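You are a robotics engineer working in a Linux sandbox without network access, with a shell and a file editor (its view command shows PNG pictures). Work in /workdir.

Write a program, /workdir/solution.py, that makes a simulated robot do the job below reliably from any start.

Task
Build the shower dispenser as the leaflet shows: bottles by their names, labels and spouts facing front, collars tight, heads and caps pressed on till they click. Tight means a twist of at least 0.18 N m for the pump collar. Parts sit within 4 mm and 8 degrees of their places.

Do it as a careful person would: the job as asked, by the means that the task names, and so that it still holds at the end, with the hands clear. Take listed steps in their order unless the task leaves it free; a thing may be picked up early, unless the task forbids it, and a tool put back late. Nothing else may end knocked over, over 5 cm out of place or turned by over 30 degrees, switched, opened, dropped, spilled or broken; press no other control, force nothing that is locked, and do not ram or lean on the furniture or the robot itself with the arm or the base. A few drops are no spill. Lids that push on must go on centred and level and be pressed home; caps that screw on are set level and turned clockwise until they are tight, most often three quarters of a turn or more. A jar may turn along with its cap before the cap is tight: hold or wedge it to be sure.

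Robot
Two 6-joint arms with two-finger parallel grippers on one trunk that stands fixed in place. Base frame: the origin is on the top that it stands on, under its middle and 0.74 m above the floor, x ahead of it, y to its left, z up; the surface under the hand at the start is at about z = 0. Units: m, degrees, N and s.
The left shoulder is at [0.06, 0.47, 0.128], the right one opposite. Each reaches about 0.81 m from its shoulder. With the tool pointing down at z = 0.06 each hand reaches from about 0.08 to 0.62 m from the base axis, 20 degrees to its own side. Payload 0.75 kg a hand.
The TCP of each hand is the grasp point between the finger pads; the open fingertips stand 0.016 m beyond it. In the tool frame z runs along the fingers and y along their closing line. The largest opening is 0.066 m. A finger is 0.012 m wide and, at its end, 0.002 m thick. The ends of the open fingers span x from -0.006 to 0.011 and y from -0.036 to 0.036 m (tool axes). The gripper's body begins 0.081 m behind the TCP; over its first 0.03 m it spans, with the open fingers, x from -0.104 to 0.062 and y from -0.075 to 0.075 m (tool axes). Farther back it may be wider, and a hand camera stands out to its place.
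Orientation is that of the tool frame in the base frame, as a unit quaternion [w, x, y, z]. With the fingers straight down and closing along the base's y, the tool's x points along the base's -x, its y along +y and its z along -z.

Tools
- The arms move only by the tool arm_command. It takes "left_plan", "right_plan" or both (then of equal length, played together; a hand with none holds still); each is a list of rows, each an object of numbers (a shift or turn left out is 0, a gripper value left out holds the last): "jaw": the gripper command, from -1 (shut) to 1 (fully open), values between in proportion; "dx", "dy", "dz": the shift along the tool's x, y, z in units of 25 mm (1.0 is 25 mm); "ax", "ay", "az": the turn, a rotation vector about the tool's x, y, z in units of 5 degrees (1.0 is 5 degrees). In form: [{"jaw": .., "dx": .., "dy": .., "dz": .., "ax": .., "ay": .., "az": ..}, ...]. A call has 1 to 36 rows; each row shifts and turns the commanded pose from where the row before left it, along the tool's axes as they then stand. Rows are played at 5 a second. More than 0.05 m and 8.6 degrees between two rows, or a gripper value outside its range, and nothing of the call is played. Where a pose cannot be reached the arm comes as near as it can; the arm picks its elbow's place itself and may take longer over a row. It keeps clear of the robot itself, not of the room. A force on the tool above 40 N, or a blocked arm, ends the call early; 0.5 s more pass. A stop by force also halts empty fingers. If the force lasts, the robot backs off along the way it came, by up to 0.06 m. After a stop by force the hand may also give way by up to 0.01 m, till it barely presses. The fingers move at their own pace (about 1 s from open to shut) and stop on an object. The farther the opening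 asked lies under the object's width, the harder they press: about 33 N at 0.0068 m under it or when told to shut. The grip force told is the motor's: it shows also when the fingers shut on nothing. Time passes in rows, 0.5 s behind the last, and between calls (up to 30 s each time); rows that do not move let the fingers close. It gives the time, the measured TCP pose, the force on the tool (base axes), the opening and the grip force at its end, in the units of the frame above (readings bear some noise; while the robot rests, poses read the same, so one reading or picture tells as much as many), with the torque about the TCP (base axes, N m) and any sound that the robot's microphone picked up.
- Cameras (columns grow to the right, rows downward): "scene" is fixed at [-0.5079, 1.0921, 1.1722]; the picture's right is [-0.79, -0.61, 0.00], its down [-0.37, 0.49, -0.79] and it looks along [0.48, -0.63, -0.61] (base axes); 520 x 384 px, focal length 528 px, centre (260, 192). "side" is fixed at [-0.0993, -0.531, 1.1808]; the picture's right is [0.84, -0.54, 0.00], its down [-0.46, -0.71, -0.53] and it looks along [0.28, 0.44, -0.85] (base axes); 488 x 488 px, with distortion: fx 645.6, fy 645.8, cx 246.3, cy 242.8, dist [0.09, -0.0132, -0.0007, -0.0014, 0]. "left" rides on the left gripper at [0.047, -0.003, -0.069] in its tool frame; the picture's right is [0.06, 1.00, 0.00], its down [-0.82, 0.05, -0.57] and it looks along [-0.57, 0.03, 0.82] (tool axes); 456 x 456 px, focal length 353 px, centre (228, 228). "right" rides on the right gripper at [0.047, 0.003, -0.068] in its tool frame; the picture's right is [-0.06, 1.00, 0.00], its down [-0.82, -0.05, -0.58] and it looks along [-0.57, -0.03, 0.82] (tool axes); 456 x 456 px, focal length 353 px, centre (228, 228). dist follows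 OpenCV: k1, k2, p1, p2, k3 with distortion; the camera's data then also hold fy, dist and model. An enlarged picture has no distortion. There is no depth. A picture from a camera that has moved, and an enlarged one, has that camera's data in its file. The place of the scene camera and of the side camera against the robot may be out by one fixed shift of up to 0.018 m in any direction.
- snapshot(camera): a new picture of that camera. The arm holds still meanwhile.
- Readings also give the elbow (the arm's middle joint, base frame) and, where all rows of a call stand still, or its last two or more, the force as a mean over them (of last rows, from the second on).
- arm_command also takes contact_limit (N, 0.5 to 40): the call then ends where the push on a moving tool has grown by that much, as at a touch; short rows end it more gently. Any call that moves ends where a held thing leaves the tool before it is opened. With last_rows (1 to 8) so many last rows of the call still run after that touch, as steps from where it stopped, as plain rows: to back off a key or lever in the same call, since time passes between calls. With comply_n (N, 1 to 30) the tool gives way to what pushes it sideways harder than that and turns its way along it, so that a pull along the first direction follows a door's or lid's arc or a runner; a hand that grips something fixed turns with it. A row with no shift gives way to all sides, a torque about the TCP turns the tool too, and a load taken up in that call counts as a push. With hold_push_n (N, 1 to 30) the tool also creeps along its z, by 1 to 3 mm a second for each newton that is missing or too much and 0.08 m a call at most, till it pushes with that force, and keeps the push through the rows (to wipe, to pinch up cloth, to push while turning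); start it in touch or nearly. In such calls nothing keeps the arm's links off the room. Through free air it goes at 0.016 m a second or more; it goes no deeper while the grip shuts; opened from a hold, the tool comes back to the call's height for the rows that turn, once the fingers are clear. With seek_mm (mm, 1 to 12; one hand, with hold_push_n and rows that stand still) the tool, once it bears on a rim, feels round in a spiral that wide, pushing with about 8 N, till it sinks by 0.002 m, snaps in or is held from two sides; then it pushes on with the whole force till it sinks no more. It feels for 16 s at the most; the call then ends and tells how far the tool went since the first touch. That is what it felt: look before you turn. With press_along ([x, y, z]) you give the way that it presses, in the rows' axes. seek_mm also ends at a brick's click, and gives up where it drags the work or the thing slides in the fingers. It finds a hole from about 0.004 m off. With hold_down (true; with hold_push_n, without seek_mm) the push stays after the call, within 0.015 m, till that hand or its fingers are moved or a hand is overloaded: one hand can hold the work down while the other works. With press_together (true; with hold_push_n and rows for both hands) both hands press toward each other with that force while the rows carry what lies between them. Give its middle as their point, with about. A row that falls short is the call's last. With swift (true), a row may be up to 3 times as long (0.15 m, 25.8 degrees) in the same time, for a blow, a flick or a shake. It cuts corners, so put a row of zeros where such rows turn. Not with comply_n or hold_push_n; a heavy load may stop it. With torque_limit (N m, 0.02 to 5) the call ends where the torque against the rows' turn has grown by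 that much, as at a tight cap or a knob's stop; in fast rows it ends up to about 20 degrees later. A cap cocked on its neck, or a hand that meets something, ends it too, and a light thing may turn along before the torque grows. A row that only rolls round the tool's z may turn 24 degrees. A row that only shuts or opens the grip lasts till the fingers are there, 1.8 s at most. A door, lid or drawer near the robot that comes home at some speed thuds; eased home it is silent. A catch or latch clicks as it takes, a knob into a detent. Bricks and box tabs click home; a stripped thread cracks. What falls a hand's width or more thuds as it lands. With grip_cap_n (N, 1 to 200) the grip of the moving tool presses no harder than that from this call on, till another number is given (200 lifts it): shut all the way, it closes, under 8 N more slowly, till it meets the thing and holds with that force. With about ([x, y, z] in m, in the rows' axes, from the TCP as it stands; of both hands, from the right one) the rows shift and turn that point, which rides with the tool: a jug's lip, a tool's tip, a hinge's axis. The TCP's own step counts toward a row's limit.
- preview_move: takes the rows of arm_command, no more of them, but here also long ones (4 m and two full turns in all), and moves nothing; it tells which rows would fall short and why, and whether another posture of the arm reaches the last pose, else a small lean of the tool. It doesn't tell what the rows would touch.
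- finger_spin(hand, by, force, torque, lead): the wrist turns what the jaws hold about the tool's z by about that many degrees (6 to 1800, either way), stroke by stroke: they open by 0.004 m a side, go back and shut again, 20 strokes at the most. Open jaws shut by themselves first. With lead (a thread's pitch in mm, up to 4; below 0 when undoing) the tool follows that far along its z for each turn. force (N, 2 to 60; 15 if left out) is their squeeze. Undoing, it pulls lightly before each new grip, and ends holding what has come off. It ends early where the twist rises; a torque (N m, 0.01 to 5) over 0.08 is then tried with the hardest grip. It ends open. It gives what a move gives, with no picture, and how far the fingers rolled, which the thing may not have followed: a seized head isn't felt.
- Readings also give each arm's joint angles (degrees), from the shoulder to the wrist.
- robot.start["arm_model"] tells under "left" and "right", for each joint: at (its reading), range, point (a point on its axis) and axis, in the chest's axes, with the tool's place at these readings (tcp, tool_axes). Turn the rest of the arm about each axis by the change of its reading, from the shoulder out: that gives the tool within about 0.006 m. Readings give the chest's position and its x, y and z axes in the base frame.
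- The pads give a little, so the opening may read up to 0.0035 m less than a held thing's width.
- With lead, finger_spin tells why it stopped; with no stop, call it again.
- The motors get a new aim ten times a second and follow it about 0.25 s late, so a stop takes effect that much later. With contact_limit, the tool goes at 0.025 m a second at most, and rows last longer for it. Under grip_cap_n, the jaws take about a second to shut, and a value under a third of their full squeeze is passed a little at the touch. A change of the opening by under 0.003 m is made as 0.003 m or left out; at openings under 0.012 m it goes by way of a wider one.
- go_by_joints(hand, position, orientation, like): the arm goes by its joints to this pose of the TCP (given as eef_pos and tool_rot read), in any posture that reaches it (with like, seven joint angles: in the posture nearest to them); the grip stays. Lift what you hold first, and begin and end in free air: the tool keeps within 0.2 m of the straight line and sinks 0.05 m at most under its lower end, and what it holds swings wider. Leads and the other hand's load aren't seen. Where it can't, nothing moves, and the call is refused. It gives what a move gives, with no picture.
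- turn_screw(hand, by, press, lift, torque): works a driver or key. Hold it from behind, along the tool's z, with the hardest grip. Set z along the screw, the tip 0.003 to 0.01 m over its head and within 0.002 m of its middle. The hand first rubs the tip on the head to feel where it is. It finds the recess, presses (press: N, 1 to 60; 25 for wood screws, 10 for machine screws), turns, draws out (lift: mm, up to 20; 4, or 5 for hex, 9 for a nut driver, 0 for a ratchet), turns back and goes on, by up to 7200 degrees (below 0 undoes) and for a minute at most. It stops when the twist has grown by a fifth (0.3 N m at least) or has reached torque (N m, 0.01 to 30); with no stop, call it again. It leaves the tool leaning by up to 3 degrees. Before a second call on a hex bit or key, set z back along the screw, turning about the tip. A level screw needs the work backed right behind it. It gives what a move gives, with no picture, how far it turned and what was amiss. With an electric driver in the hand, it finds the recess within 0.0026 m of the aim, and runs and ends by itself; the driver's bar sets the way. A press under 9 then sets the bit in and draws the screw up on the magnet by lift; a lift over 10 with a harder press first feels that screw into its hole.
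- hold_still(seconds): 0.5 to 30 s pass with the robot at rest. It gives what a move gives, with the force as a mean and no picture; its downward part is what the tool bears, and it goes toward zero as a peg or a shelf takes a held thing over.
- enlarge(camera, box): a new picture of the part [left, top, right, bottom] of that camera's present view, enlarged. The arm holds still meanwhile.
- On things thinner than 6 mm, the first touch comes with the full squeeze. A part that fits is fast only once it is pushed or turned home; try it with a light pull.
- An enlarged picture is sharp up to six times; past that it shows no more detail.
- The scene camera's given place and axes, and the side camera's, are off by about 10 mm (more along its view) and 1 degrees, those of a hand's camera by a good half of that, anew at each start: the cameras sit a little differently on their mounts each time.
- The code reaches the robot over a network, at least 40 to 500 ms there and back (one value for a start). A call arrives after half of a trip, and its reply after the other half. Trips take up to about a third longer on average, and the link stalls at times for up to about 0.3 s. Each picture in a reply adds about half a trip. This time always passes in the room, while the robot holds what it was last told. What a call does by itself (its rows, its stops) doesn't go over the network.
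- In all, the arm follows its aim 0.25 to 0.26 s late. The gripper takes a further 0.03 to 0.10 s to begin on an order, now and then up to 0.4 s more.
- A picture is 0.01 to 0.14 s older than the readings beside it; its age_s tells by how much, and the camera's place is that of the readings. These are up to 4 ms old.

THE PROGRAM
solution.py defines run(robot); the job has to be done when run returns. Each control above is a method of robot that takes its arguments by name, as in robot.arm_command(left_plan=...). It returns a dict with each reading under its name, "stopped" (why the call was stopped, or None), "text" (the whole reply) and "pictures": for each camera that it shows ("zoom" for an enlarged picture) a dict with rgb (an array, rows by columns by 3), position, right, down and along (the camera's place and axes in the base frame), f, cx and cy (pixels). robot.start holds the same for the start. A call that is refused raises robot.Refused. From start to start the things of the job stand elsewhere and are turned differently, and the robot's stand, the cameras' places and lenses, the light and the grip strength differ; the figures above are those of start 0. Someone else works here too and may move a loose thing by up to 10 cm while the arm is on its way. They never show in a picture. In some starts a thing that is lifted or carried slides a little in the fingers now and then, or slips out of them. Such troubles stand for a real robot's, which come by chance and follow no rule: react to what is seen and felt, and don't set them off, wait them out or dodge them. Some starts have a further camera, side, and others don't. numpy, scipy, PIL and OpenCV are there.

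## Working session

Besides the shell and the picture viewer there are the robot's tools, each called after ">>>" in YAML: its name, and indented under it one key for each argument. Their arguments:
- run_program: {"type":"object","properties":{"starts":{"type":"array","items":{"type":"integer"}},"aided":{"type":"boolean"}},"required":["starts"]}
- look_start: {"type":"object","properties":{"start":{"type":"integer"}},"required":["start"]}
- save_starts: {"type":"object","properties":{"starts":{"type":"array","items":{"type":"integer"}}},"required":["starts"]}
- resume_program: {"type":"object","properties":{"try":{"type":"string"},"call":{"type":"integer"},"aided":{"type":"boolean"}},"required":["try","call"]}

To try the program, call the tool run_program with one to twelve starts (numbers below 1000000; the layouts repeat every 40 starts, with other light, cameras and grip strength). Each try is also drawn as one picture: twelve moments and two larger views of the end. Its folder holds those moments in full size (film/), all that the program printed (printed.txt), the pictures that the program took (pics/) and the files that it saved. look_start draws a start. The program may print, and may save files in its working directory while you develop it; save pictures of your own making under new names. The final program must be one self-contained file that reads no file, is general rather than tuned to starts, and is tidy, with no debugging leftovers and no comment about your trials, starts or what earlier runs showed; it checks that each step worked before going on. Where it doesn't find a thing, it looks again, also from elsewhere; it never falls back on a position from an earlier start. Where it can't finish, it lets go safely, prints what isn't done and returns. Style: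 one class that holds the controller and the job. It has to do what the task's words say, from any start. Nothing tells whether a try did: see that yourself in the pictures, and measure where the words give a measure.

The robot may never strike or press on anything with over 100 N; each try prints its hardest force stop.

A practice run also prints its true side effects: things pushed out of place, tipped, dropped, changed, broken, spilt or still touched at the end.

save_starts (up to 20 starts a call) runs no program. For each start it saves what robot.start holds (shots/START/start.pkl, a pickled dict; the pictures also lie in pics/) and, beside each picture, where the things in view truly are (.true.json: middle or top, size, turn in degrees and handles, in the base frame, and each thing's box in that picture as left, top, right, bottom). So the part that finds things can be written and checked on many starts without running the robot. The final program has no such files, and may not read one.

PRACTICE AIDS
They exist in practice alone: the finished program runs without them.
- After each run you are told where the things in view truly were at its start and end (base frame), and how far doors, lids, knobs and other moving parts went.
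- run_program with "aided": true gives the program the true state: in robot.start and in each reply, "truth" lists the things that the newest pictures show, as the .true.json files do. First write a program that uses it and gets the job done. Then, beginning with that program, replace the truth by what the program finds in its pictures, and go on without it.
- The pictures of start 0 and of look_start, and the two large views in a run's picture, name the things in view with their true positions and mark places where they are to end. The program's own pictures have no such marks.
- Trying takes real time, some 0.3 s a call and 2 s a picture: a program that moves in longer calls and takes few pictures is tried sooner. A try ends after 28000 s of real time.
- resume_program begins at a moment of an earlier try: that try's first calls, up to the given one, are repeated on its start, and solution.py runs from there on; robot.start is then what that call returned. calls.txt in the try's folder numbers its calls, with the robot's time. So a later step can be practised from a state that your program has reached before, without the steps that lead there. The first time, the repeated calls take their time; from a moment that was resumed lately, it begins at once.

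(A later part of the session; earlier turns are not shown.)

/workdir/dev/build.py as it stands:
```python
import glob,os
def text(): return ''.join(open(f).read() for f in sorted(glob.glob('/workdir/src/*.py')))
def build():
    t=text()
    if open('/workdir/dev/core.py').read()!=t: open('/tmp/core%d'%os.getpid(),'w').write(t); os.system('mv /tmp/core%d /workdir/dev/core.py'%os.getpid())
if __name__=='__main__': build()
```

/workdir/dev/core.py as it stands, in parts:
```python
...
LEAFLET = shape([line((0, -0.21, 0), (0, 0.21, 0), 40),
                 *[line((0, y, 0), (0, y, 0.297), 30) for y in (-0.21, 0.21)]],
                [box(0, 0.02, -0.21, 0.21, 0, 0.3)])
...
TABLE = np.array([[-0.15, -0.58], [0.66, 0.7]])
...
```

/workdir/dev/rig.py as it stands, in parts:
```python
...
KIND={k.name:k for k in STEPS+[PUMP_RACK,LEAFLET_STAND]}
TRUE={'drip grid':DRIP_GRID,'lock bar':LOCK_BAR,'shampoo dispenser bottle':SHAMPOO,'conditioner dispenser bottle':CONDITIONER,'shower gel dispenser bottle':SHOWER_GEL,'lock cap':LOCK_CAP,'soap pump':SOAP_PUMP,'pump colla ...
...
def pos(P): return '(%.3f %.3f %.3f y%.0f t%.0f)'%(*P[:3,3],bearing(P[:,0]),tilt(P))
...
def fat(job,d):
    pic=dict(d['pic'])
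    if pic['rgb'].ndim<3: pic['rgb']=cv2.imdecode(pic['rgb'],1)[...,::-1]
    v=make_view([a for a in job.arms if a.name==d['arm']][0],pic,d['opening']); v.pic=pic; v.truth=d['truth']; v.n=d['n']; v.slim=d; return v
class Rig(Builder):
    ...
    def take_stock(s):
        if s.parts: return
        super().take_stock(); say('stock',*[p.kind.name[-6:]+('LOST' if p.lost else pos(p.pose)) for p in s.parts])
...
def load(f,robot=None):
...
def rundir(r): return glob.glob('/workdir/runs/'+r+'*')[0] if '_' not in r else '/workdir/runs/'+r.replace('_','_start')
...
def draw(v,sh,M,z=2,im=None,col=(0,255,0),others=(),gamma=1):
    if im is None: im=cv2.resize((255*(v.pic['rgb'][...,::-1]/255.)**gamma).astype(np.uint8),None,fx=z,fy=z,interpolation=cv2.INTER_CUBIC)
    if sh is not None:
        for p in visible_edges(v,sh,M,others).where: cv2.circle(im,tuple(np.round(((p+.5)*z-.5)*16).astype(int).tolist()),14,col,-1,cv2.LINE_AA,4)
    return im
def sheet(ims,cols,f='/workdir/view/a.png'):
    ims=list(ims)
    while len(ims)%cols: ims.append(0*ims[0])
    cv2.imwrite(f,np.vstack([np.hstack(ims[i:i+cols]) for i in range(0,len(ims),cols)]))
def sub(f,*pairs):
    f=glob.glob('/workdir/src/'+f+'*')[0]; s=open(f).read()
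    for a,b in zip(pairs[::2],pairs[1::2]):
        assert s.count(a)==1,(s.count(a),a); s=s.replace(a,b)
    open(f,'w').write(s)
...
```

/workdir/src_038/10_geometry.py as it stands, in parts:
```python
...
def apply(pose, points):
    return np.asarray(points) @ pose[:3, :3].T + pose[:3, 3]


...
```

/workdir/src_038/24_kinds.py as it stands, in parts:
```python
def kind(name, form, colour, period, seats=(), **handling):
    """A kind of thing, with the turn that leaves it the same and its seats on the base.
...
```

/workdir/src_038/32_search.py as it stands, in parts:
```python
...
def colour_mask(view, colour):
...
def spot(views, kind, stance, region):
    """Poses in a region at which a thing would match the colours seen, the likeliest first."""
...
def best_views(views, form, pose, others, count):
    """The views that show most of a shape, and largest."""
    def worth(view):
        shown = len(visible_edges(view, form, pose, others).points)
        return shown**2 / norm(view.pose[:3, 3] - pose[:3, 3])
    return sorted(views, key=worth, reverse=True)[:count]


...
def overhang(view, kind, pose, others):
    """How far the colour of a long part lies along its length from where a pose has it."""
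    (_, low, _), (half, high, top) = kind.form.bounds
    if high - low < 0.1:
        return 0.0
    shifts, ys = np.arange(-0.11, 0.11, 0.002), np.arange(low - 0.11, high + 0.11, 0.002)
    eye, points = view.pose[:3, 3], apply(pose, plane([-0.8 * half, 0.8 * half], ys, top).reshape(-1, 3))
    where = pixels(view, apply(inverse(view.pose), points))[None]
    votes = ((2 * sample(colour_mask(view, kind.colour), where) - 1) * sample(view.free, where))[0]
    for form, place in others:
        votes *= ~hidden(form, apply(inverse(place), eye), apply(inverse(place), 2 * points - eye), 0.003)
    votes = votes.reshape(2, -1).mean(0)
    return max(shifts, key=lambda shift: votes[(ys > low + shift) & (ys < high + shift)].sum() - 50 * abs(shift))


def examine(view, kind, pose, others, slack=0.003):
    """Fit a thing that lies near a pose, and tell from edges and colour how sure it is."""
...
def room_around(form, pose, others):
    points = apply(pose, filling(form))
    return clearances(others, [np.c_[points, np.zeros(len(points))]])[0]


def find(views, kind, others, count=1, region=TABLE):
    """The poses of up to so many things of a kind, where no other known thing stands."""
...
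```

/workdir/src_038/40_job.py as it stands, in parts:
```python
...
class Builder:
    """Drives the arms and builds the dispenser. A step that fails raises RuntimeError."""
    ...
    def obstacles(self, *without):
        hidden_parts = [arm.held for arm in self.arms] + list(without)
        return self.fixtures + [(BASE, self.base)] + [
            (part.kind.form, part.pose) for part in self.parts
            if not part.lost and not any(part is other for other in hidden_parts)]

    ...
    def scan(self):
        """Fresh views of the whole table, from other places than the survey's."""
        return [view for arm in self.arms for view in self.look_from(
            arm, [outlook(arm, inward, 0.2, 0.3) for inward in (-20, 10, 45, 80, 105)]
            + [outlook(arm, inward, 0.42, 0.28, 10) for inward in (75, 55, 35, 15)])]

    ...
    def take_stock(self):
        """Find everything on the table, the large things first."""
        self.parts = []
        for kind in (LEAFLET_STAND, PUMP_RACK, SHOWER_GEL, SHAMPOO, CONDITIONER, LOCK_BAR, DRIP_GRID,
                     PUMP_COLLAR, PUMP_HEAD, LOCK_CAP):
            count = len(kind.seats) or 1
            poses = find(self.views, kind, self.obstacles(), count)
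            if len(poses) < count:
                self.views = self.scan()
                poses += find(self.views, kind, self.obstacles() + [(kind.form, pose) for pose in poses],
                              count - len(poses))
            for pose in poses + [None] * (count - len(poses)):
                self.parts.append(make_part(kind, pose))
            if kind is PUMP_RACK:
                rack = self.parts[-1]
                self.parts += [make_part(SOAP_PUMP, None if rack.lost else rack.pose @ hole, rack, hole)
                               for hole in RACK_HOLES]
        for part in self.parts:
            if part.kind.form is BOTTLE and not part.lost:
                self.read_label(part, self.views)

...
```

```bash
cd /workdir/dev && cat lg.sh lr.sh sv.py q4.py
```

```text
#!/bin/bash
# lg.sh RUN : notable lines
for d in /workdir/runs/$1_start${2:-*}; do echo "== $(basename $d)"; grep -E "TROUBLE|OVERHANG|VERDICT|SEARCH|found|BLOCKED|SLID|RELAY|LANDING|STOP|SHORT|HEARD|FAILED|DONE|CRASH|Error|real" $d/log.txt | grep -vE "HEARD snap|STOP.*(torque|twist)" | cut -c1-${W:-140} | head -${N:-14}; done
#!/bin/bash
# lr.sh RUN_S a b : log lines in a range of calls
awk -F'[# ]' -v a=$2 -v b=$3 '$2>=a && $2<=b' /workdir/runs/${1/_/_start}/log.txt | tr -s ' ' | cut -c1-${W:-130}
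"""sv.py RUN(e.g. 030_4) cols size call|a-b|-N ... : marked shots by call number"""
from rig import *
run=rundir(sys.argv[1]); j=load(run+'/end.ck'); D=pickle.load(open(run+'/shots.pkl','rb')); ims=[]; S=[]
for a in sys.argv[4:]:
    if a[0]=='-': S+=D[int(a):]
    else: r=[int(x) for x in a.split('-')]; S+=[d for d in D if r[0]<=d['n']<=r[-1]]
for d in S:
    v=fat(j,d); z=int(sys.argv[3])/v.rgb.shape[0]; im=draw(v,None,None,z,gamma=.8)
    for k,(form,rel) in enumerate(d.get('marks',[])):
        if not os.environ.get('RAW'): draw(v,form,v.pose@rel,z,im,[(0,255,0),(255,0,255),(0,255,255)][k%3])
    cv2.putText(im,'#%d'%d['n'],(4,14),0,.5,(0,0,255),1); ims.append(im)
sheet(ims,int(sys.argv[2]))
from rig import *
j=load(sorted(glob.glob(rundir('034_11')+'/[0-9][0-9].ck'))[0]); j.allows=lambda a,q: True
class Stop(Exception): pass
def take(p,h): print('  take',p.kind.name,pos(p.pose),h.arm.name,h.heading,h.lean,h.cost); raise Stop
j.take=take
for p in j.parts:
    if p.kind in (LOCK_CAP,PUMP_COLLAR,PUMP_HEAD):
        try: j.set_aside(p)
        except Stop: pass
print([k.name for k,s in j.steps_left()])
OUT[0]=open('/dev/null','w')
for k,s in j.steps_left():
    p=[p for p in j.parts if p.kind is k and p.seat is None][0]; h,tu,pl=j.plan(p,j.base@s); a=h.arm; p.in_hand=inverse(grasp(k,h.heading,h.lean)); a.held=p; a.opening=k.width
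    t=time.time(); turns=[turn(2,y) for y in range(0,360,k.period)]
    try: L=pos(j.landing(a,(pl_@u for pl_ in ([p.home.pose@p.hole] if p.home else free_spots([a],k,j.obstacles())) for u in turns),eased(p.in_hand),k.entry+.03))
    except RuntimeError as e: L=e
    print(k.name,h.lean,'%.1f'%h.cost,j.has_room(a,pl@tu@inverse(p.in_hand),k.entry+.014,-1),j.has_room(a,pl@tu@inverse(p.in_hand),k.lift,1),L,'%.1f s'%(time.time()-t))
    a.held=None; p.seat=s; p.proud=0; j.move_base(j.base)
```

```bash
cd /workdir/dev && W=200 ./lg.sh 038 2>&1 | cut -c1-200 | head -120
```

```text
== 038_start16
#68    OVERHANG 0.006
#68    OVERHANG -0.014
#370  plan right 135 20 1.24 [43 20 84  0 55  2] RELAY (0.246 0.028 0.037 y-0 t0)
#621    lower [-0.2  0.1 40. ] -> [ 0.6  1.8 15.7  0.9 -0.3 -0.2] BLOCKED
#623    grip [ 2.4 -0.2 -3.8  0.  -1.1 -0.1] q0.84 w0.0311 SLID
#1028  SEARCH pump head
#1036  found (0.099 -0.084 0.000 y-35 t0)
#1103  SEARCH pump head
#1109  found (0.252 -0.217 0.000 y-5 t0)
#1172 DONE
#1173 VERDICT 16 seen, worst 1.5 mm 2 deg; OK
#1173 real 2266 cpu 100
== 038_start23
#69    OVERHANG 0.058
#69    OVERHANG -0.008
#69    OVERHANG -0.004
#88  SEARCH drip grid
#94  found (0.084 0.179 -0.001 y148 t0)
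#472  plan right 90 -40 2.66 [  55   15  100  -42   45 -107] RELAY (0.306 0.077 0.037 y-0 t0)
#1179 DONE
#1180 VERDICT 16 seen, worst 1.0 mm 2 deg; OK
#1180 real 2578 cpu 97
== 038_start24
#69    OVERHANG 0.010
#69    OVERHANG 0.016
#69    OVERHANG 0.014
#69    OVERHANG 0.062
#69    OVERHANG -0.110
#69    OVERHANG 0.108
#69    OVERHANG -0.062
#69    OVERHANG 0.108
#69    OVERHANG 0.030
#69    OVERHANG 0.058
#69    OVERHANG 0.108
#69    OVERHANG 0.004
#194  TROUBLE no arm can bring the drip grid to its place
#271  TROUBLE no arm can bring the drip grid to its place
== 038_start25
#68    OVERHANG 0.106
#68    OVERHANG 0.004
#68    OVERHANG 0.010
#1110    lower [ 0.3 -0.3 14.2] -> [ 1.5  2.8  9.5  1.  -0.8  0.3] BLOCKED
#1120    lower [ 0.5  0.  14.2] -> [ 0.7  1.9  9.8  0.9 -0.7  0.1] BLOCKED
#1129    lower [-0.   0.5 15.1] -> [ 1.9  2.2  9.8  0.7 -0.6  0.3] BLOCKED
#1141    lower [-0.4 -0.  14.9] -> [ 0.4  1.6 12.1  0.7 -0.4  0.4] BLOCKED
#1150    lower [-0.3  0.  14.7] -> [ 1.6  1.6 11.7  0.6 -0.6 -0.3] BLOCKED
#1159    lower [-0.   0.3 14.9] -> [ 1.5  1.  11.5  0.5 -0.6  0. ] BLOCKED
#1172    lower [ 0.2  0.1 15.3] -> [ 1.   1.4 11.5  0.6 -0.7  0.3] BLOCKED
#1182    lower [ 0.1  0.3 14.9] -> [ 1.7  0.7 11.2  0.6 -0.6 -0.1] BLOCKED
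#1192    lower [ 0.3  0.1 15.3] -> [ 2.   2.4 10.9  0.7 -0.9  0.1] BLOCKED
#1192  TROUBLE the pump head does not go into its seat
#1195    LANDING (0.140 -0.320 0.000 y-135 t0)
== 038_start26
#68    OVERHANG 0.090
#68    OVERHANG 0.018
#68    OVERHANG 0.026
#68    OVERHANG 0.014
#68    OVERHANG 0.060
#68    OVERHANG -0.110
#68    OVERHANG 0.106
#68    OVERHANG -0.072
#68    OVERHANG 0.108
#68    OVERHANG -0.110
#250    grip [ 0.6 -0.1  0.4  0.  -5.7  0.3] q0.81 w0.0395 SLID
#420    grip [-7.2  0.1 11.4 -0.  -5.5 -0.3] q0.58 w0.0105 SLID
#427    lower [ -0.4  -0.1 102.1] -> [-0.2 -0.6 83.   0.4 -0.2  0.1] BLOCKED
#440    lower [ -0.    0.6 104.1] -> [-0.6  0.8 82.7  0.6 -0.   0.2] BLOCKED
== 038_start27
#68    OVERHANG 0.006
#68    OVERHANG -0.066
#225    grip [ 0.3 -0.5  6.3  0.1 -0.2  0.1] q0.84 w0.0449 SLID
#334  SEARCH lock cap
#342  found (0.198 0.011 -0.000 y0 t0)
#423    grip [ 1.8 -0.3  1.1 -0.  -3.1  0.3] q0.67 w0.0106 SLID
#822  SEARCH pump collar
#828  found (0.267 -0.347 0.000 y0 t0)
#1136 DONE
#1137 VERDICT 16 seen, worst 1.1 mm 2 deg; OK
#1137 real 2282 cpu 94
== 038_start28
#68    OVERHANG -0.080
#68    OVERHANG -0.006
#68    OVERHANG 0.060
#983    grip [ 0.1 -0.1 -0.9  0.   3.8  1.1] q0.96 w0.0198 SLID
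#1093 DONE
#1094 VERDICT 16 seen, worst 1.1 mm 2 deg; OK
#1094 real 2417 cpu 91
== 038_start29
#68    OVERHANG -0.068
#104    OVERHANG -0.018
#104    OVERHANG 0.010
#104    OVERHANG 0.108
#104    OVERHANG 0.108
#104    OVERHANG 0.016
#104    OVERHANG -0.064
#104    OVERHANG 0.006
#104    OVERHANG 0.108
#104    OVERHANG -0.110
#104    OVERHANG 0.108
#104    OVERHANG 0.068
#104    OVERHANG -0.006
#104    OVERHANG 0.022
== 038_start30
#68    OVERHANG 0.024
#68    OVERHANG -0.050
#68    OVERHANG 0.078
#68    OVERHANG -0.110
#68    OVERHANG 0.076
#68    OVERHANG 0.108
#68    OVERHANG 0.042
#68    OVERHANG 0.064
#68    OVERHANG -0.110
#68    OVERHANG -0.110
#68    OVERHANG -0.004
#244    OVERHANG 0.008
#244    OVERHANG 0.006
#244  SEARCH lock bar
== 038_start31
#68    OVERHANG 0.012
```

```bash
cd /workdir/dev && sed -i 's/TROUBLE|OVERHANG|/TROUBLE|/' lg.sh; for s in 26 30 31 32 33; do N=30 ./lg.sh 038 $s; done; N=40 ./lg.sh 038 25 | tail -8; grep -E "stock|base" ../runs/038_start{24,29}/log.txt | cut -c1-700
```

```text
== 038_start26
#250    grip [ 0.6 -0.1  0.4  0.  -5.7  0.3] q0.81 w0.0395 SLID
#420    grip [-7.2  0.1 11.4 -0.  -5.5 -0.3] q0.58 w0.0105 SLID
#427    lower [ -0.4  -0.1 102.1] -> [-0.2 -0.6 83.   0.4 -0.2  0.1] BLOCKED
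#440    lower [ -0.    0.6 104.1] -> [-0.6  0.8 82.7  0.6 -0.   0.2] BLOCKED
#453    lower [  0.1   0.3 103. ] -> [ 1.2  0.6 82.2  1.2 -0.7  0.4] BLOCKED
#498  SEARCH pump
#504  found (0.398 -0.188 0.011 y159 t0)
#1172 DONE
#1173 VERDICT 16 seen, worst 1.4 mm 2 deg; OK
#1173 real 2499 cpu 105
== 038_start30
#244  SEARCH lock bar
#250  found (0.368 0.434 0.001 y87 t0)
#295    lower [ 0.3 -0.3 27.1] -> [ 0.4 -0.8  9.2 -0.2 -0.5 -0.1] BLOCKED
#297    grip [ 0.1 -0.1 -1.3  0.1 -3.7 -0.3] q0.67 w0.0395 SLID
#304    lower [ 0.3 -0.4 28.3] -> [-0.4  0.2 23.7 -0.2 -0.2 -0.1] BLOCKED
#371  SEARCH lock cap
#379  found (0.087 0.109 -0.000 y-0 t0)
#444  SEARCH pump
#450  found (0.487 -0.120 0.011 y179 t0)
#521    grip [-2.3 -0.3  2.8 -0.1  5.5  0.4] q0.69 w0.0106 SLID
#1160 DONE
#1161 VERDICT 16 seen, worst 1.4 mm 2 deg; OK
#1161 real 2346 cpu 102
== 038_start31
#925  plan right 300 0 0.02 [ 57  13 117  -3  51 123] RELAY (0.140 -0.000 0.000 y90 t0)
#928  SEARCH pump head
#934  found (0.212 -0.133 -0.000 y-82 t0)
#1123 DONE
#1124 VERDICT 16 seen, worst 2.6 mm 1 deg; OK
#1124 real 2446 cpu 98
== 038_start32
#81  SEARCH drip grid
#87  found (-0.108 0.235 -0.001 y10 t0)
#1123 DONE
#1124 VERDICT 16 seen, worst 1.7 mm 2 deg; OK
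#1124 real 2297 cpu 100
== 038_start33
#583    grip [-2.5 -0.7  3.8  0.   3.5  0.1] q0.76 w0.0308 SLID
#1092 DONE
#1093 VERDICT 16 seen, worst 2.2 mm 3 deg; OK
#1093 real 2097 cpu 94
#1182    lower [ 0.1  0.3 14.9] -> [ 1.7  0.7 11.2  0.6 -0.6 -0.1] BLOCKED
#1192    lower [ 0.3  0.1 15.3] -> [ 2.   2.4 10.9  0.7 -0.9  0.1] BLOCKED
#1192  TROUBLE the pump head does not go into its seat
#1195    LANDING (0.140 -0.320 0.000 y-135 t0)
#1202    lower [0.1 0.4 8. ] -> [ 0.2 -0.4  4.  -0.  -0.3 -0.2] BLOCKED
#1268 DONE
#1269 VERDICT 16 seen, worst 1.1 mm 5 deg; OK
#1269 real 2483 cpu 103
../runs/038_start24/log.txt:#69 base (0.254 0.099 0.000 y0 t0) [1.  0.9 0.9 1.5 1.2 0.9 0.7 0.7 2.5 0.8] [1.1 0.6 0.8 1.1 0.6 0.6 0.6 0.7 0.6 3.  1. ]
../runs/038_start24/log.txt:#107 stock eaflet(0.473 0.157 0.001 y14 t28) p rack(0.420 -0.190 -0.000 y169 t0) pump(0.430 -0.141 0.011 y169 t0) pump(0.420 -0.190 0.011 y169 t0) pump(0.410 -0.239 0.011 y169 t0) bottle(0.354 0.178 -0.001 y-90 t0) bottle(0.348 0.375 -0.000 y177 t0) bottle(0.316 0.482 0.001 y-20 t0) ck bar(0.226 0.375 0.001 y-1 t0) p grid(-0.009 0.313 0.000 y76 t0) collar(0.311 -0.260 0.000 y-0 t0) collar(0.310 -0.124 -0.000 y-0 t0) collar(0.381 -0.002 -0.000 y-0 t0) p head(0.201 -0.219 -0.000 y82 t0) p head(0.235 -0.159 -0.000 y27 t0) p head(0.252 -0.098 -0.000 y-13 t0) ck cap(0.136 -0.109 -0.000 y-0 t0) ck cap(0.108 0.095 0.000 y-0 t0)
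../runs/038_start29/log.txt:#68 base (0.296 0.000 0.000 y0 t0) [0.6 1.  0.8 0.9 1.2 0.7 0.7 0.9 0.6 0.9] [1.  0.5 0.7 0.5 0.5 0.6 0.8 0.6 1.3 0.6]
../runs/038_start29/log.txt:#142 stock eafletLOST p rackLOST pumpLOST pumpLOST pumpLOST bottle(0.401 0.190 0.000 y-24 t0) bottle(0.401 0.266 -0.000 y6 t0) bottle(0.383 0.382 0.001 y25 t0) ck bar(0.301 0.366 -0.001 y2 t0) p grid(0.196 0.320 -0.001 y9 t0) collar(0.277 -0.376 -0.000 y-0 t0) collar(0.289 -0.257 -0.000 y-0 t0) collar(0.349 -0.180 -0.000 y0 t0) p head(0.131 -0.228 0.000 y-1 t0) p head(0.188 -0.280 -0.000 y12 t0) p head(0.101 -0.074 -0.000 y17 t0) ck cap(0.181 -0.029 -0.000 y-0 t0) ck cap(0.120 0.006 -0.000 y0 t0)
```

```bash
cd /workdir && ls runs/038_start24 runs/038_start24/film | head -40; ls shots | head -50
```

```text
runs/038_start24:
117.ck
cal.ck
calls.txt
end.ck
film
film.png
log.pkl
log.txt
pics
printed.txt
shots.pkl
solution.py

runs/038_start24/film:
00_0s.png
01_19s.png
02_39s.png
03_73s.png
04_92s.png
05_111s.png
06_147s.png
07_188s.png
08_222s.png
09_260s.png
10_304s.png
11_325s.png
0
1
10
11
12
13
14
15
16
17
18
19
2
20
21
22
23
24
25
26
27
28
29
3
30
31
32
33
34
35
36
37
38
39
4
5
6
7
8
9
```

```bash
cd /workdir/dev && cat > q5.py <<'E'
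from rig import *
j=load(rundir(sys.argv[1])+'/cal.ck'); kind=KIND[sys.argv[2]]
others=j.obstacles()
for st in kind.stances:
    P=spot(j.views,kind,st,TABLE); ims=[]
    for p in P[:int(sys.argv[3])]:
        print(pos(p),'room %.3f'%room_around(kind.form,p,others),end=' ')
        for v in best_views(j.views,kind.form,p,others,2):
            m=examine(v,kind,p,others); print('| #%d'%v.n,pos(m.pose),'q%.2f c%.2f s%.2f'%(m.quality,m.cover,m.sure),end=' ')
            if len(ims)<4:
                im=draw(v,kind.form,m.pose,1); ims+=[im,np.repeat((colour_mask(v,kind.colour)*255).astype(np.uint8)[...,None],3,2)]
        print()
sheet(ims,2)
E
python3 q5.py 038_29 "pump rack" 4
```

```text
(0.433 -0.325 0.000 y30 t0) room 1.000 | #64 (0.432 -0.324 0.001 y30 t1) q0.88 c0.97 s0.97 | #40 (0.434 -0.325 -0.000 y30 t0) q0.93 c0.98 s0.98 
(0.480 -0.378 0.000 y104 t0) room 1.000 | #64 (0.400 -0.398 0.000 y104 t0) q0.16 c0.14 s0.08 | #40 (0.433 -0.390 0.000 y104 t0) q0.12 c0.33 s0.17 
(0.418 0.255 0.000 y52 t0) room 1.000 | #30 (0.419 0.256 0.000 y53 t0) q0.21 c0.28 s0.17 | #8 (0.497 0.179 0.000 y50 t0) q0.31 c0.06 s0.04 
(-0.122 -0.178 0.000 y4 t0) room 0.086 | #44 (-0.124 -0.190 0.000 y0 t0) q0.14 c-0.01 s0.00 | #26 (-0.124 -0.181 0.001 y5 t0) q0.13 c0.65 s0.35 
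```

View /workdir/view/a.png

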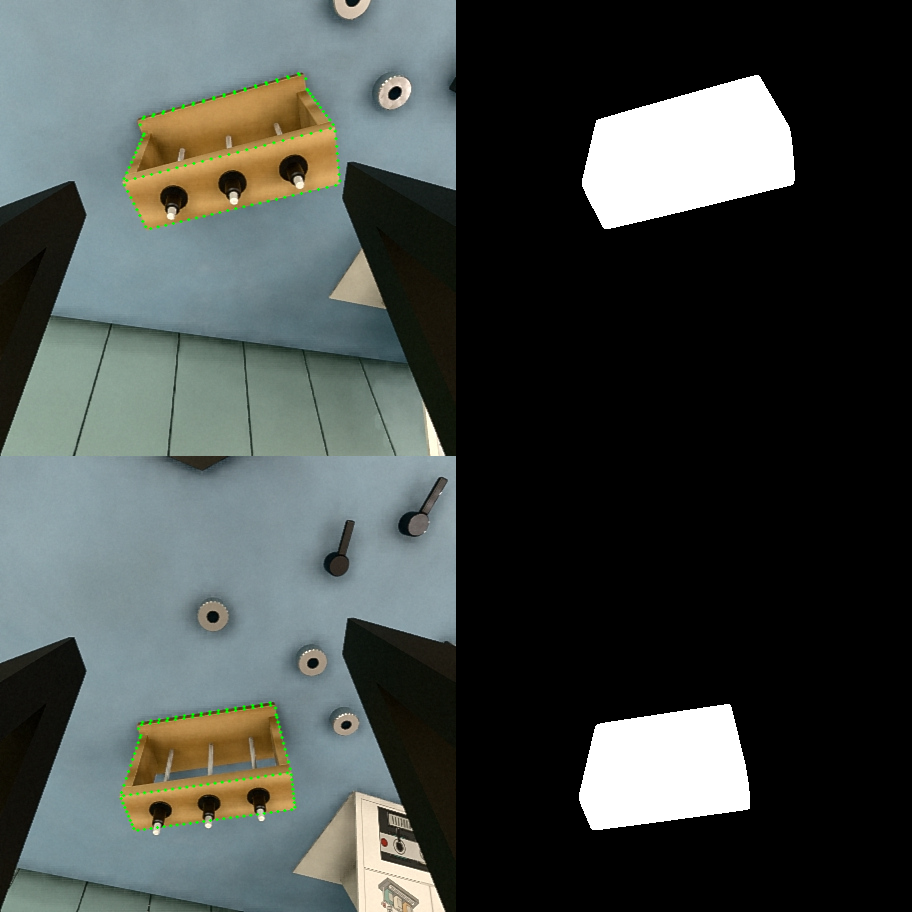

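```bash
cd /workdir/dev && cat > q5.py <<'E'
"""q5.py RUN_S kind n [a b] : candidates of find in survey views (or shots a..b)"""
from rig import *
j=load(rundir(sys.argv[1])+'/cal.ck'); kind=KIND[sys.argv[2]]
if len(sys.argv)>4: j.views=[fat(j,d) for d in pickle.load(open(rundir(sys.argv[1])+'/shots.pkl','rb')) if int(sys.argv[4])<=d['n']<=int(sys.argv[5])]
others=j.obstacles()
for st in kind.stances:
    P=spot(j.views,kind,st,TABLE); ims=[]
    for p in P[:int(sys.argv[3])]:
        print(pos(p),'room %.3f'%room_around(kind.form,p,others),end=' ')
        for v in best_views(j.views,kind.form,p,others,2):
            m=examine(v,kind,p,others); print('| #%d'%v.n,pos(m.pose),'q%.2f c%.2f s%.2f'%(m.quality,m.cover,m.sure),end=' ')
            if len(ims)<4:
                im=draw(v,kind.form,m.pose,1); ims+=[im,np.repeat((colour_mask(v,kind.colour)*255).astype(np.uint8)[...,None],3,2)]
        print()
sheet(ims,4)
E
python3 q5.py 038_29 "pump rack" 3 69 104; cp ../view/a.png ../view/b.png; python3 q5.py 038_29 "leaflet" 4; python3 -c "
import cv2,numpy as np
cv2.imwrite('../view/a.png',cv2.resize(np.vstack([cv2.imread('../view/b.png'),cv2.imread('../view/a.png')]),None,fx=.75,fy=.75))"; python3 - <<'E'
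import json,glob
for s in range(40):
    T={}
    for f in glob.glob('/workdir/shots/%d/**/*.true.json'%s,recursive=True):
        d=json.load(open(f)); d=d if isinstance(d,list) else d.get('things',d)
        for t in d: T[t['name']]=t
    print(s,[ (n[:7],[round(x,2) for x in t['centre'][:2]],round(t.get('yaw',0))) for n,t in T.items() if any(k in n for k in ('leaf','spray','grid','bar')) or not any(k in n for k in ('pump','bottle','cap','base','dispenser'))])
E
```

```text
(0.435 -0.325 0.000 y30 t0) room 1.000 | #82 (0.381 -0.233 -0.002 y28 t0) q0.37 c0.22 s0.17 | #80 (0.381 -0.233 -0.001 y29 t0) q0.42 c0.37 s0.31 
(0.453 -0.383 0.000 y104 t0) room 1.000 | #90 (0.435 -0.388 -0.000 y103 t0) q0.12 c0.31 s0.16 | #80 (0.515 -0.370 0.001 y104 t0) q0.24 c0.19 s0.12 
(0.400 0.272 0.000 y151 t0) room 0.081 | #98 (0.389 0.280 0.000 y151 t0) q0.37 c0.29 s0.22 | #100 (0.365 0.164 -0.001 y152 t0) q0.21 c0.02 s0.01 
(0.633 0.100 0.000 y-0 t28) room 1.000 | #62 (0.635 0.096 -0.001 y-0 t28) q0.23 c0.11 s0.07 | #20 (0.633 0.100 0.001 y0 t28) q0.24 c0.05 s0.03 
(0.190 0.282 0.000 y8 t28) room -0.006 | #48 (0.194 0.276 -0.002 y10 t28) q0.46 c-0.08 s0.00 | #8 (0.206 0.174 0.000 y9 t28) q0.41 c0.20 s0.17 
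(0.193 0.265 0.000 y8 t28) room -0.006 | #48 (0.194 0.267 -0.000 y9 t28) q0.47 c-0.08 s0.00 | #8 (0.207 0.162 -0.000 y9 t28) q0.41 c0.15 s0.12 
(0.188 0.300 0.000 y8 t28) room -0.006 | #48 (0.188 0.302 0.000 y9 t28) q0.49 c0.15 s0.13 | #10 (0.187 0.300 0.000 y9 t28) q0.46 c0.24 s0.21 
0 [('lock ba', [0.31, 0.34], -95), ('drip gr', [0.19, 0.31], -82)]
1 [('lock ba', [0.2, 0.24], -102), ('drip gr', [0.05, 0.22], -77)]
2 [('lock ba', [0.47, 0.17], -96), ('drip gr', [0.23, 0.38], -138)]
3 [('lock ba', [0.18, 0.22], -8), ('drip gr', [0.49, 0.15], -109)]
4 [('lock ba', [0.26, 0.38], -92), ('drip gr', [0.01, 0.24], -161)]
5 [('lock ba', [0.21, 0.44], -74), ('drip gr', [0.13, 0.24], -166)]
6 [('lock ba', [0.39, 0.44], 1), ('drip gr', [0.15, 0.29], -25)]
7 [('lock ba', [0.19, 0.25], -62), ('drip gr', [0.11, 0.08], 4)]
8 [('lock ba', [0.27, 0.34], 98), ('drip gr', [0.09, 0.2], -104)]
9 [('lock ba', [0.46, 0.32], -95), ('drip gr', [0.24, 0.27], 49)]
10 [('lock ba', [0.31, 0.38], -94), ('drip gr', [0.16, 0.21], 107)]
11 [('lock ba', [0.19, 0.25], -84), ('drip gr', [-0.01, 0.26], -55), ('glass c', [0.54, 0.55], 0)]
12 [('lock ba', [0.28, 0.34], 77), ('drip gr', [0.12, 0.24], -92)]
13 [('lock ba', [0.29, 0.27], 84), ('drip gr', [0.13, 0.3], 20)]
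14 [('lock ba', [0.02, 0.22], 9), ('drip gr', [0.34, 0.09], 91)]
15 [('lock ba', [0.23, 0.32], -90), ('drip gr', [0.11, 0.22], -91)]
16 [('lock ba', [0.26, 0.39], -91), ('drip gr', [-0.0, 0.29], -171)]
17 [('lock ba', [0.47, 0.27], 97), ('drip gr', [0.02, 0.13], 1)]
18 [('lock ba', [0.45, 0.36], 87), ('drip gr', [0.01, 0.26], -113)]
19 [('lock ba', [0.27, 0.37], -114), ('drip gr', [0.48, 0.31], 101)]
20 [('lock ba', [0.24, 0.23], -98), ('drip gr', [0.07, 0.21], -74)]
21 [('lock ba', [0.3, 0.22], -91), ('drip gr', [0.12, 0.26], -36)]
22 [('lock ba', [0.3, 0.32], -96), ('drip gr', [0.11, 0.26], 123)]
23 [('lock ba', [0.47, 0.38], 92), ('drip gr', [0.07, 0.23], -121)]
24 [('lock ba', [0.22, 0.38], -91), ('drip gr', [-0.01, 0.31], 166)]
25 [('lock ba', [0.1, 0.21], 114), ('drip gr', [0.31, 0.25], 71)]
26 [('lock ba', [0.21, 0.28], 117), ('drip gr', [0.55, 0.28], 3)]
27 [('lock ba', [0.27, 0.38], -96), ('drip gr', [-0.0, 0.17], -79)]
28 [('lock ba', [0.08, 0.22], 74), ('drip gr', [0.36, 0.24], 163)]
29 [('lock ba', [0.3, 0.37], -88), ('drip gr', [0.2, 0.32], -81)]
30 [('lock ba', [0.37, 0.43], 177), ('drip gr', [0.08, 0.17], -77)]
31 [('lock ba', [0.48, 0.34], 97), ('drip gr', [0.04, 0.2], 174)]
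32 [('lock ba', [0.24, 0.36], -107), ('drip gr', [-0.02, 0.24], 102)]
33 [('lock ba', [0.23, 0.4], -138), ('drip gr', [0.03, 0.13], -141)]
34 [('lock ba', [0.3, 0.34], -90), ('drip gr', [0.12, 0.21], -47)]
35 [('lock ba', [0.3, 0.35], -90), ('drip gr', [0.05, 0.23], -18)]
36 [('lock ba', [0.22, 0.4], 95), ('drip gr', [0.07, 0.15], -74)]
37 [('lock ba', [0.31, 0.23], -89), ('drip gr', [0.15, 0.21], -40)]
38 [('lock ba', [0.22, 0.24], -16), ('drip gr', [0.51, 0.25], 88)]
39 [('lock ba', [0.22, 0.38], -82), ('drip gr', [0.05, 0.22], 125)]
```

View /workdir/view/a.png

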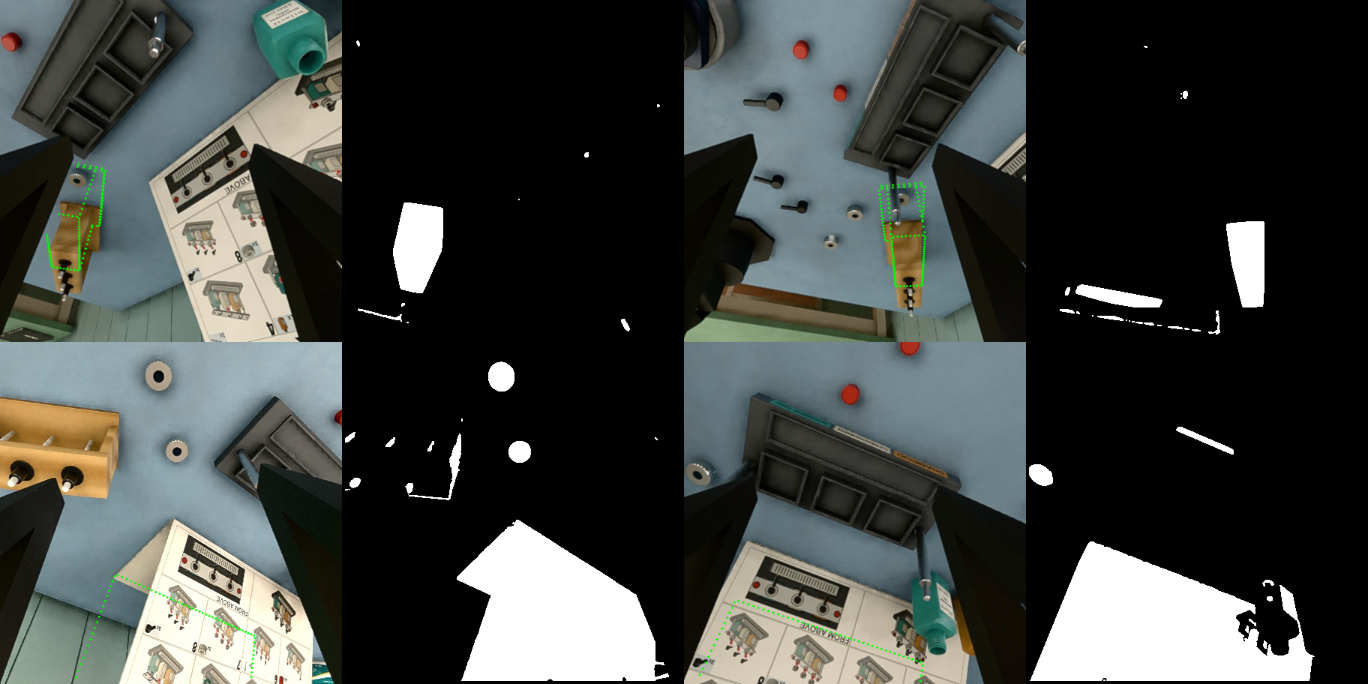

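```bash
cd /workdir/dev && python3 - <<'E'
from rig import *
sub('32','''    """How far the colour of a long part lies along its length from where a pose has it."""''','''    """How far the colour of a long, flat part lies along its length from where a pose has it."""''',
'    if high - low < 0.1:\n','    if high - low < 0.1 or top > 0.03:\n')
sub('40','''        self.parts = []
        for kind in (LEAFLET''','''        self.parts, fresh = [], []
        for kind in (LEAFLET''','''                self.views = self.scan()
                poses += find(self.views, kind,''','''                fresh = fresh or self.scan()
                poses += find(fresh, kind,''')
E
cat > q6.py <<'E'
"""q6.py RUN... : take_stock offline on saved surveys"""
from rig import *
for r in sys.argv[1:]:
  for f in sorted(glob.glob('/workdir/runs/%s*/cal.ck'%r.replace('_','_start'))):
    j=load(f); j.scan=lambda: j.views; j.read_label=lambda *a: None; t=time.time(); Builder.take_stock(j); T={}
    for v in j.views:
        for t_ in v.truth or []:
            if t_['name'] in TRUE: T[(t_['name'],*np.round(t_['centre'][:2],2))]=t_
    bad=[]
    for p in j.parts:
        if p.lost: bad.append(p.kind.name+' LOST'); continue
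        d=[norm(apply(p.pose,p.kind.form.bounds.mean(0))[:2]-t_['centre'][:2]) for t_ in T.values() if TRUE[t_['name']] is p.kind]
        if d and min(d)>.01: bad.append('%s %.3f'%(p.kind.name,min(d)))
    print(f.split('/')[-2],'' if j.parts[0].lost else pos(j.parts[0].pose),bad,'%.0fs'%(time.time()-t),flush=True)
E
python3 lint.py | tail -3; (OMP_NUM_THREADS=1 python3 q6.py 038 > /tmp/a.txt 2>&1 & OMP_NUM_THREADS=1 python3 q6.py 037 034 > /tmp/b.txt 2>&1; wait); cat /tmp/a.txt /tmp/b.txt
```

```text
unused locals spot {'score'}
unused locals tool {'self'}
lines 1866 long [(1641, 116), (1743, 117), (1776, 118)]
038_start16 (0.457 0.200 0.000 y-12 t28) [] 19s
038_start23 (0.561 0.164 0.001 y1 t28) [] 18s
038_start24 (0.473 0.157 0.001 y13 t28) ['pump collar LOST'] 20s
038_start25 (0.528 0.085 0.001 y-6 t28) [] 18s
038_start26 (0.505 -0.091 0.001 y-0 t28) [] 18s
038_start27 (0.556 0.053 0.001 y2 t28) [] 17s
038_start28 (0.538 0.060 -0.000 y3 t28) [] 18s
038_start29  ['leaflet LOST'] 24s
038_start30 (0.456 0.163 0.001 y-0 t28) [] 17s
038_start31 (0.563 0.032 0.001 y-3 t28) [] 20s
038_start32 (0.507 0.003 0.001 y1 t28) [] 17s
038_start33 (0.558 0.166 0.004 y-1 t28) [] 17s
037_start11 (0.426 0.062 0.002 y-6 t28) [] 20s
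037_start12 (0.472 -0.005 0.000 y-0 t28) [] 17s
037_start13 (0.558 0.037 0.001 y1 t28) [] 17s
037_start14 (0.468 0.174 0.000 y4 t28) [] 16s
037_start15 (0.519 -0.016 0.001 y1 t28) [] 17s
037_start16 (0.457 0.200 0.000 y-12 t28) [] 19s
037_start17 (0.484 -0.090 0.000 y2 t28) [] 17s
037_start18 (0.505 0.086 0.001 y-0 t28) [] 17s
037_start19 (0.569 0.090 0.004 y-1 t28) [] 17s
037_start20  ['leaflet LOST'] 21s
037_start21 (0.548 -0.129 0.003 y5 t28) [] 18s
037_start22 (0.558 0.059 0.000 y5 t28) [] 15s
034_start0 (0.504 0.156 0.003 y-4 t28) [] 17s
034_start1 (0.410 -0.052 0.000 y9 t28) [] 17s
034_start10 (0.536 -0.000 -0.002 y-5 t28) [] 18s
034_start11 (0.427 0.062 0.000 y-5 t28) [] 18s
034_start2 (0.547 0.064 -0.002 y4 t28) [] 19s
034_start3 (0.559 -0.025 -0.000 y2 t28) [] 18s
034_start4 (0.439 0.173 0.001 y9 t28) [] 18s
034_start5 (0.569 -0.014 0.000 y1 t28) [] 16s
034_start6 (0.483 -0.029 0.000 y6 t28) [] 18s
034_start7 (0.574 -0.046 -0.001 y-1 t28) [] 17s
034_start8 (0.574 0.028 0.001 y-0 t28) [] 17s
034_start9 (0.516 0.082 -0.000 y-2 t28) [] 18s
```

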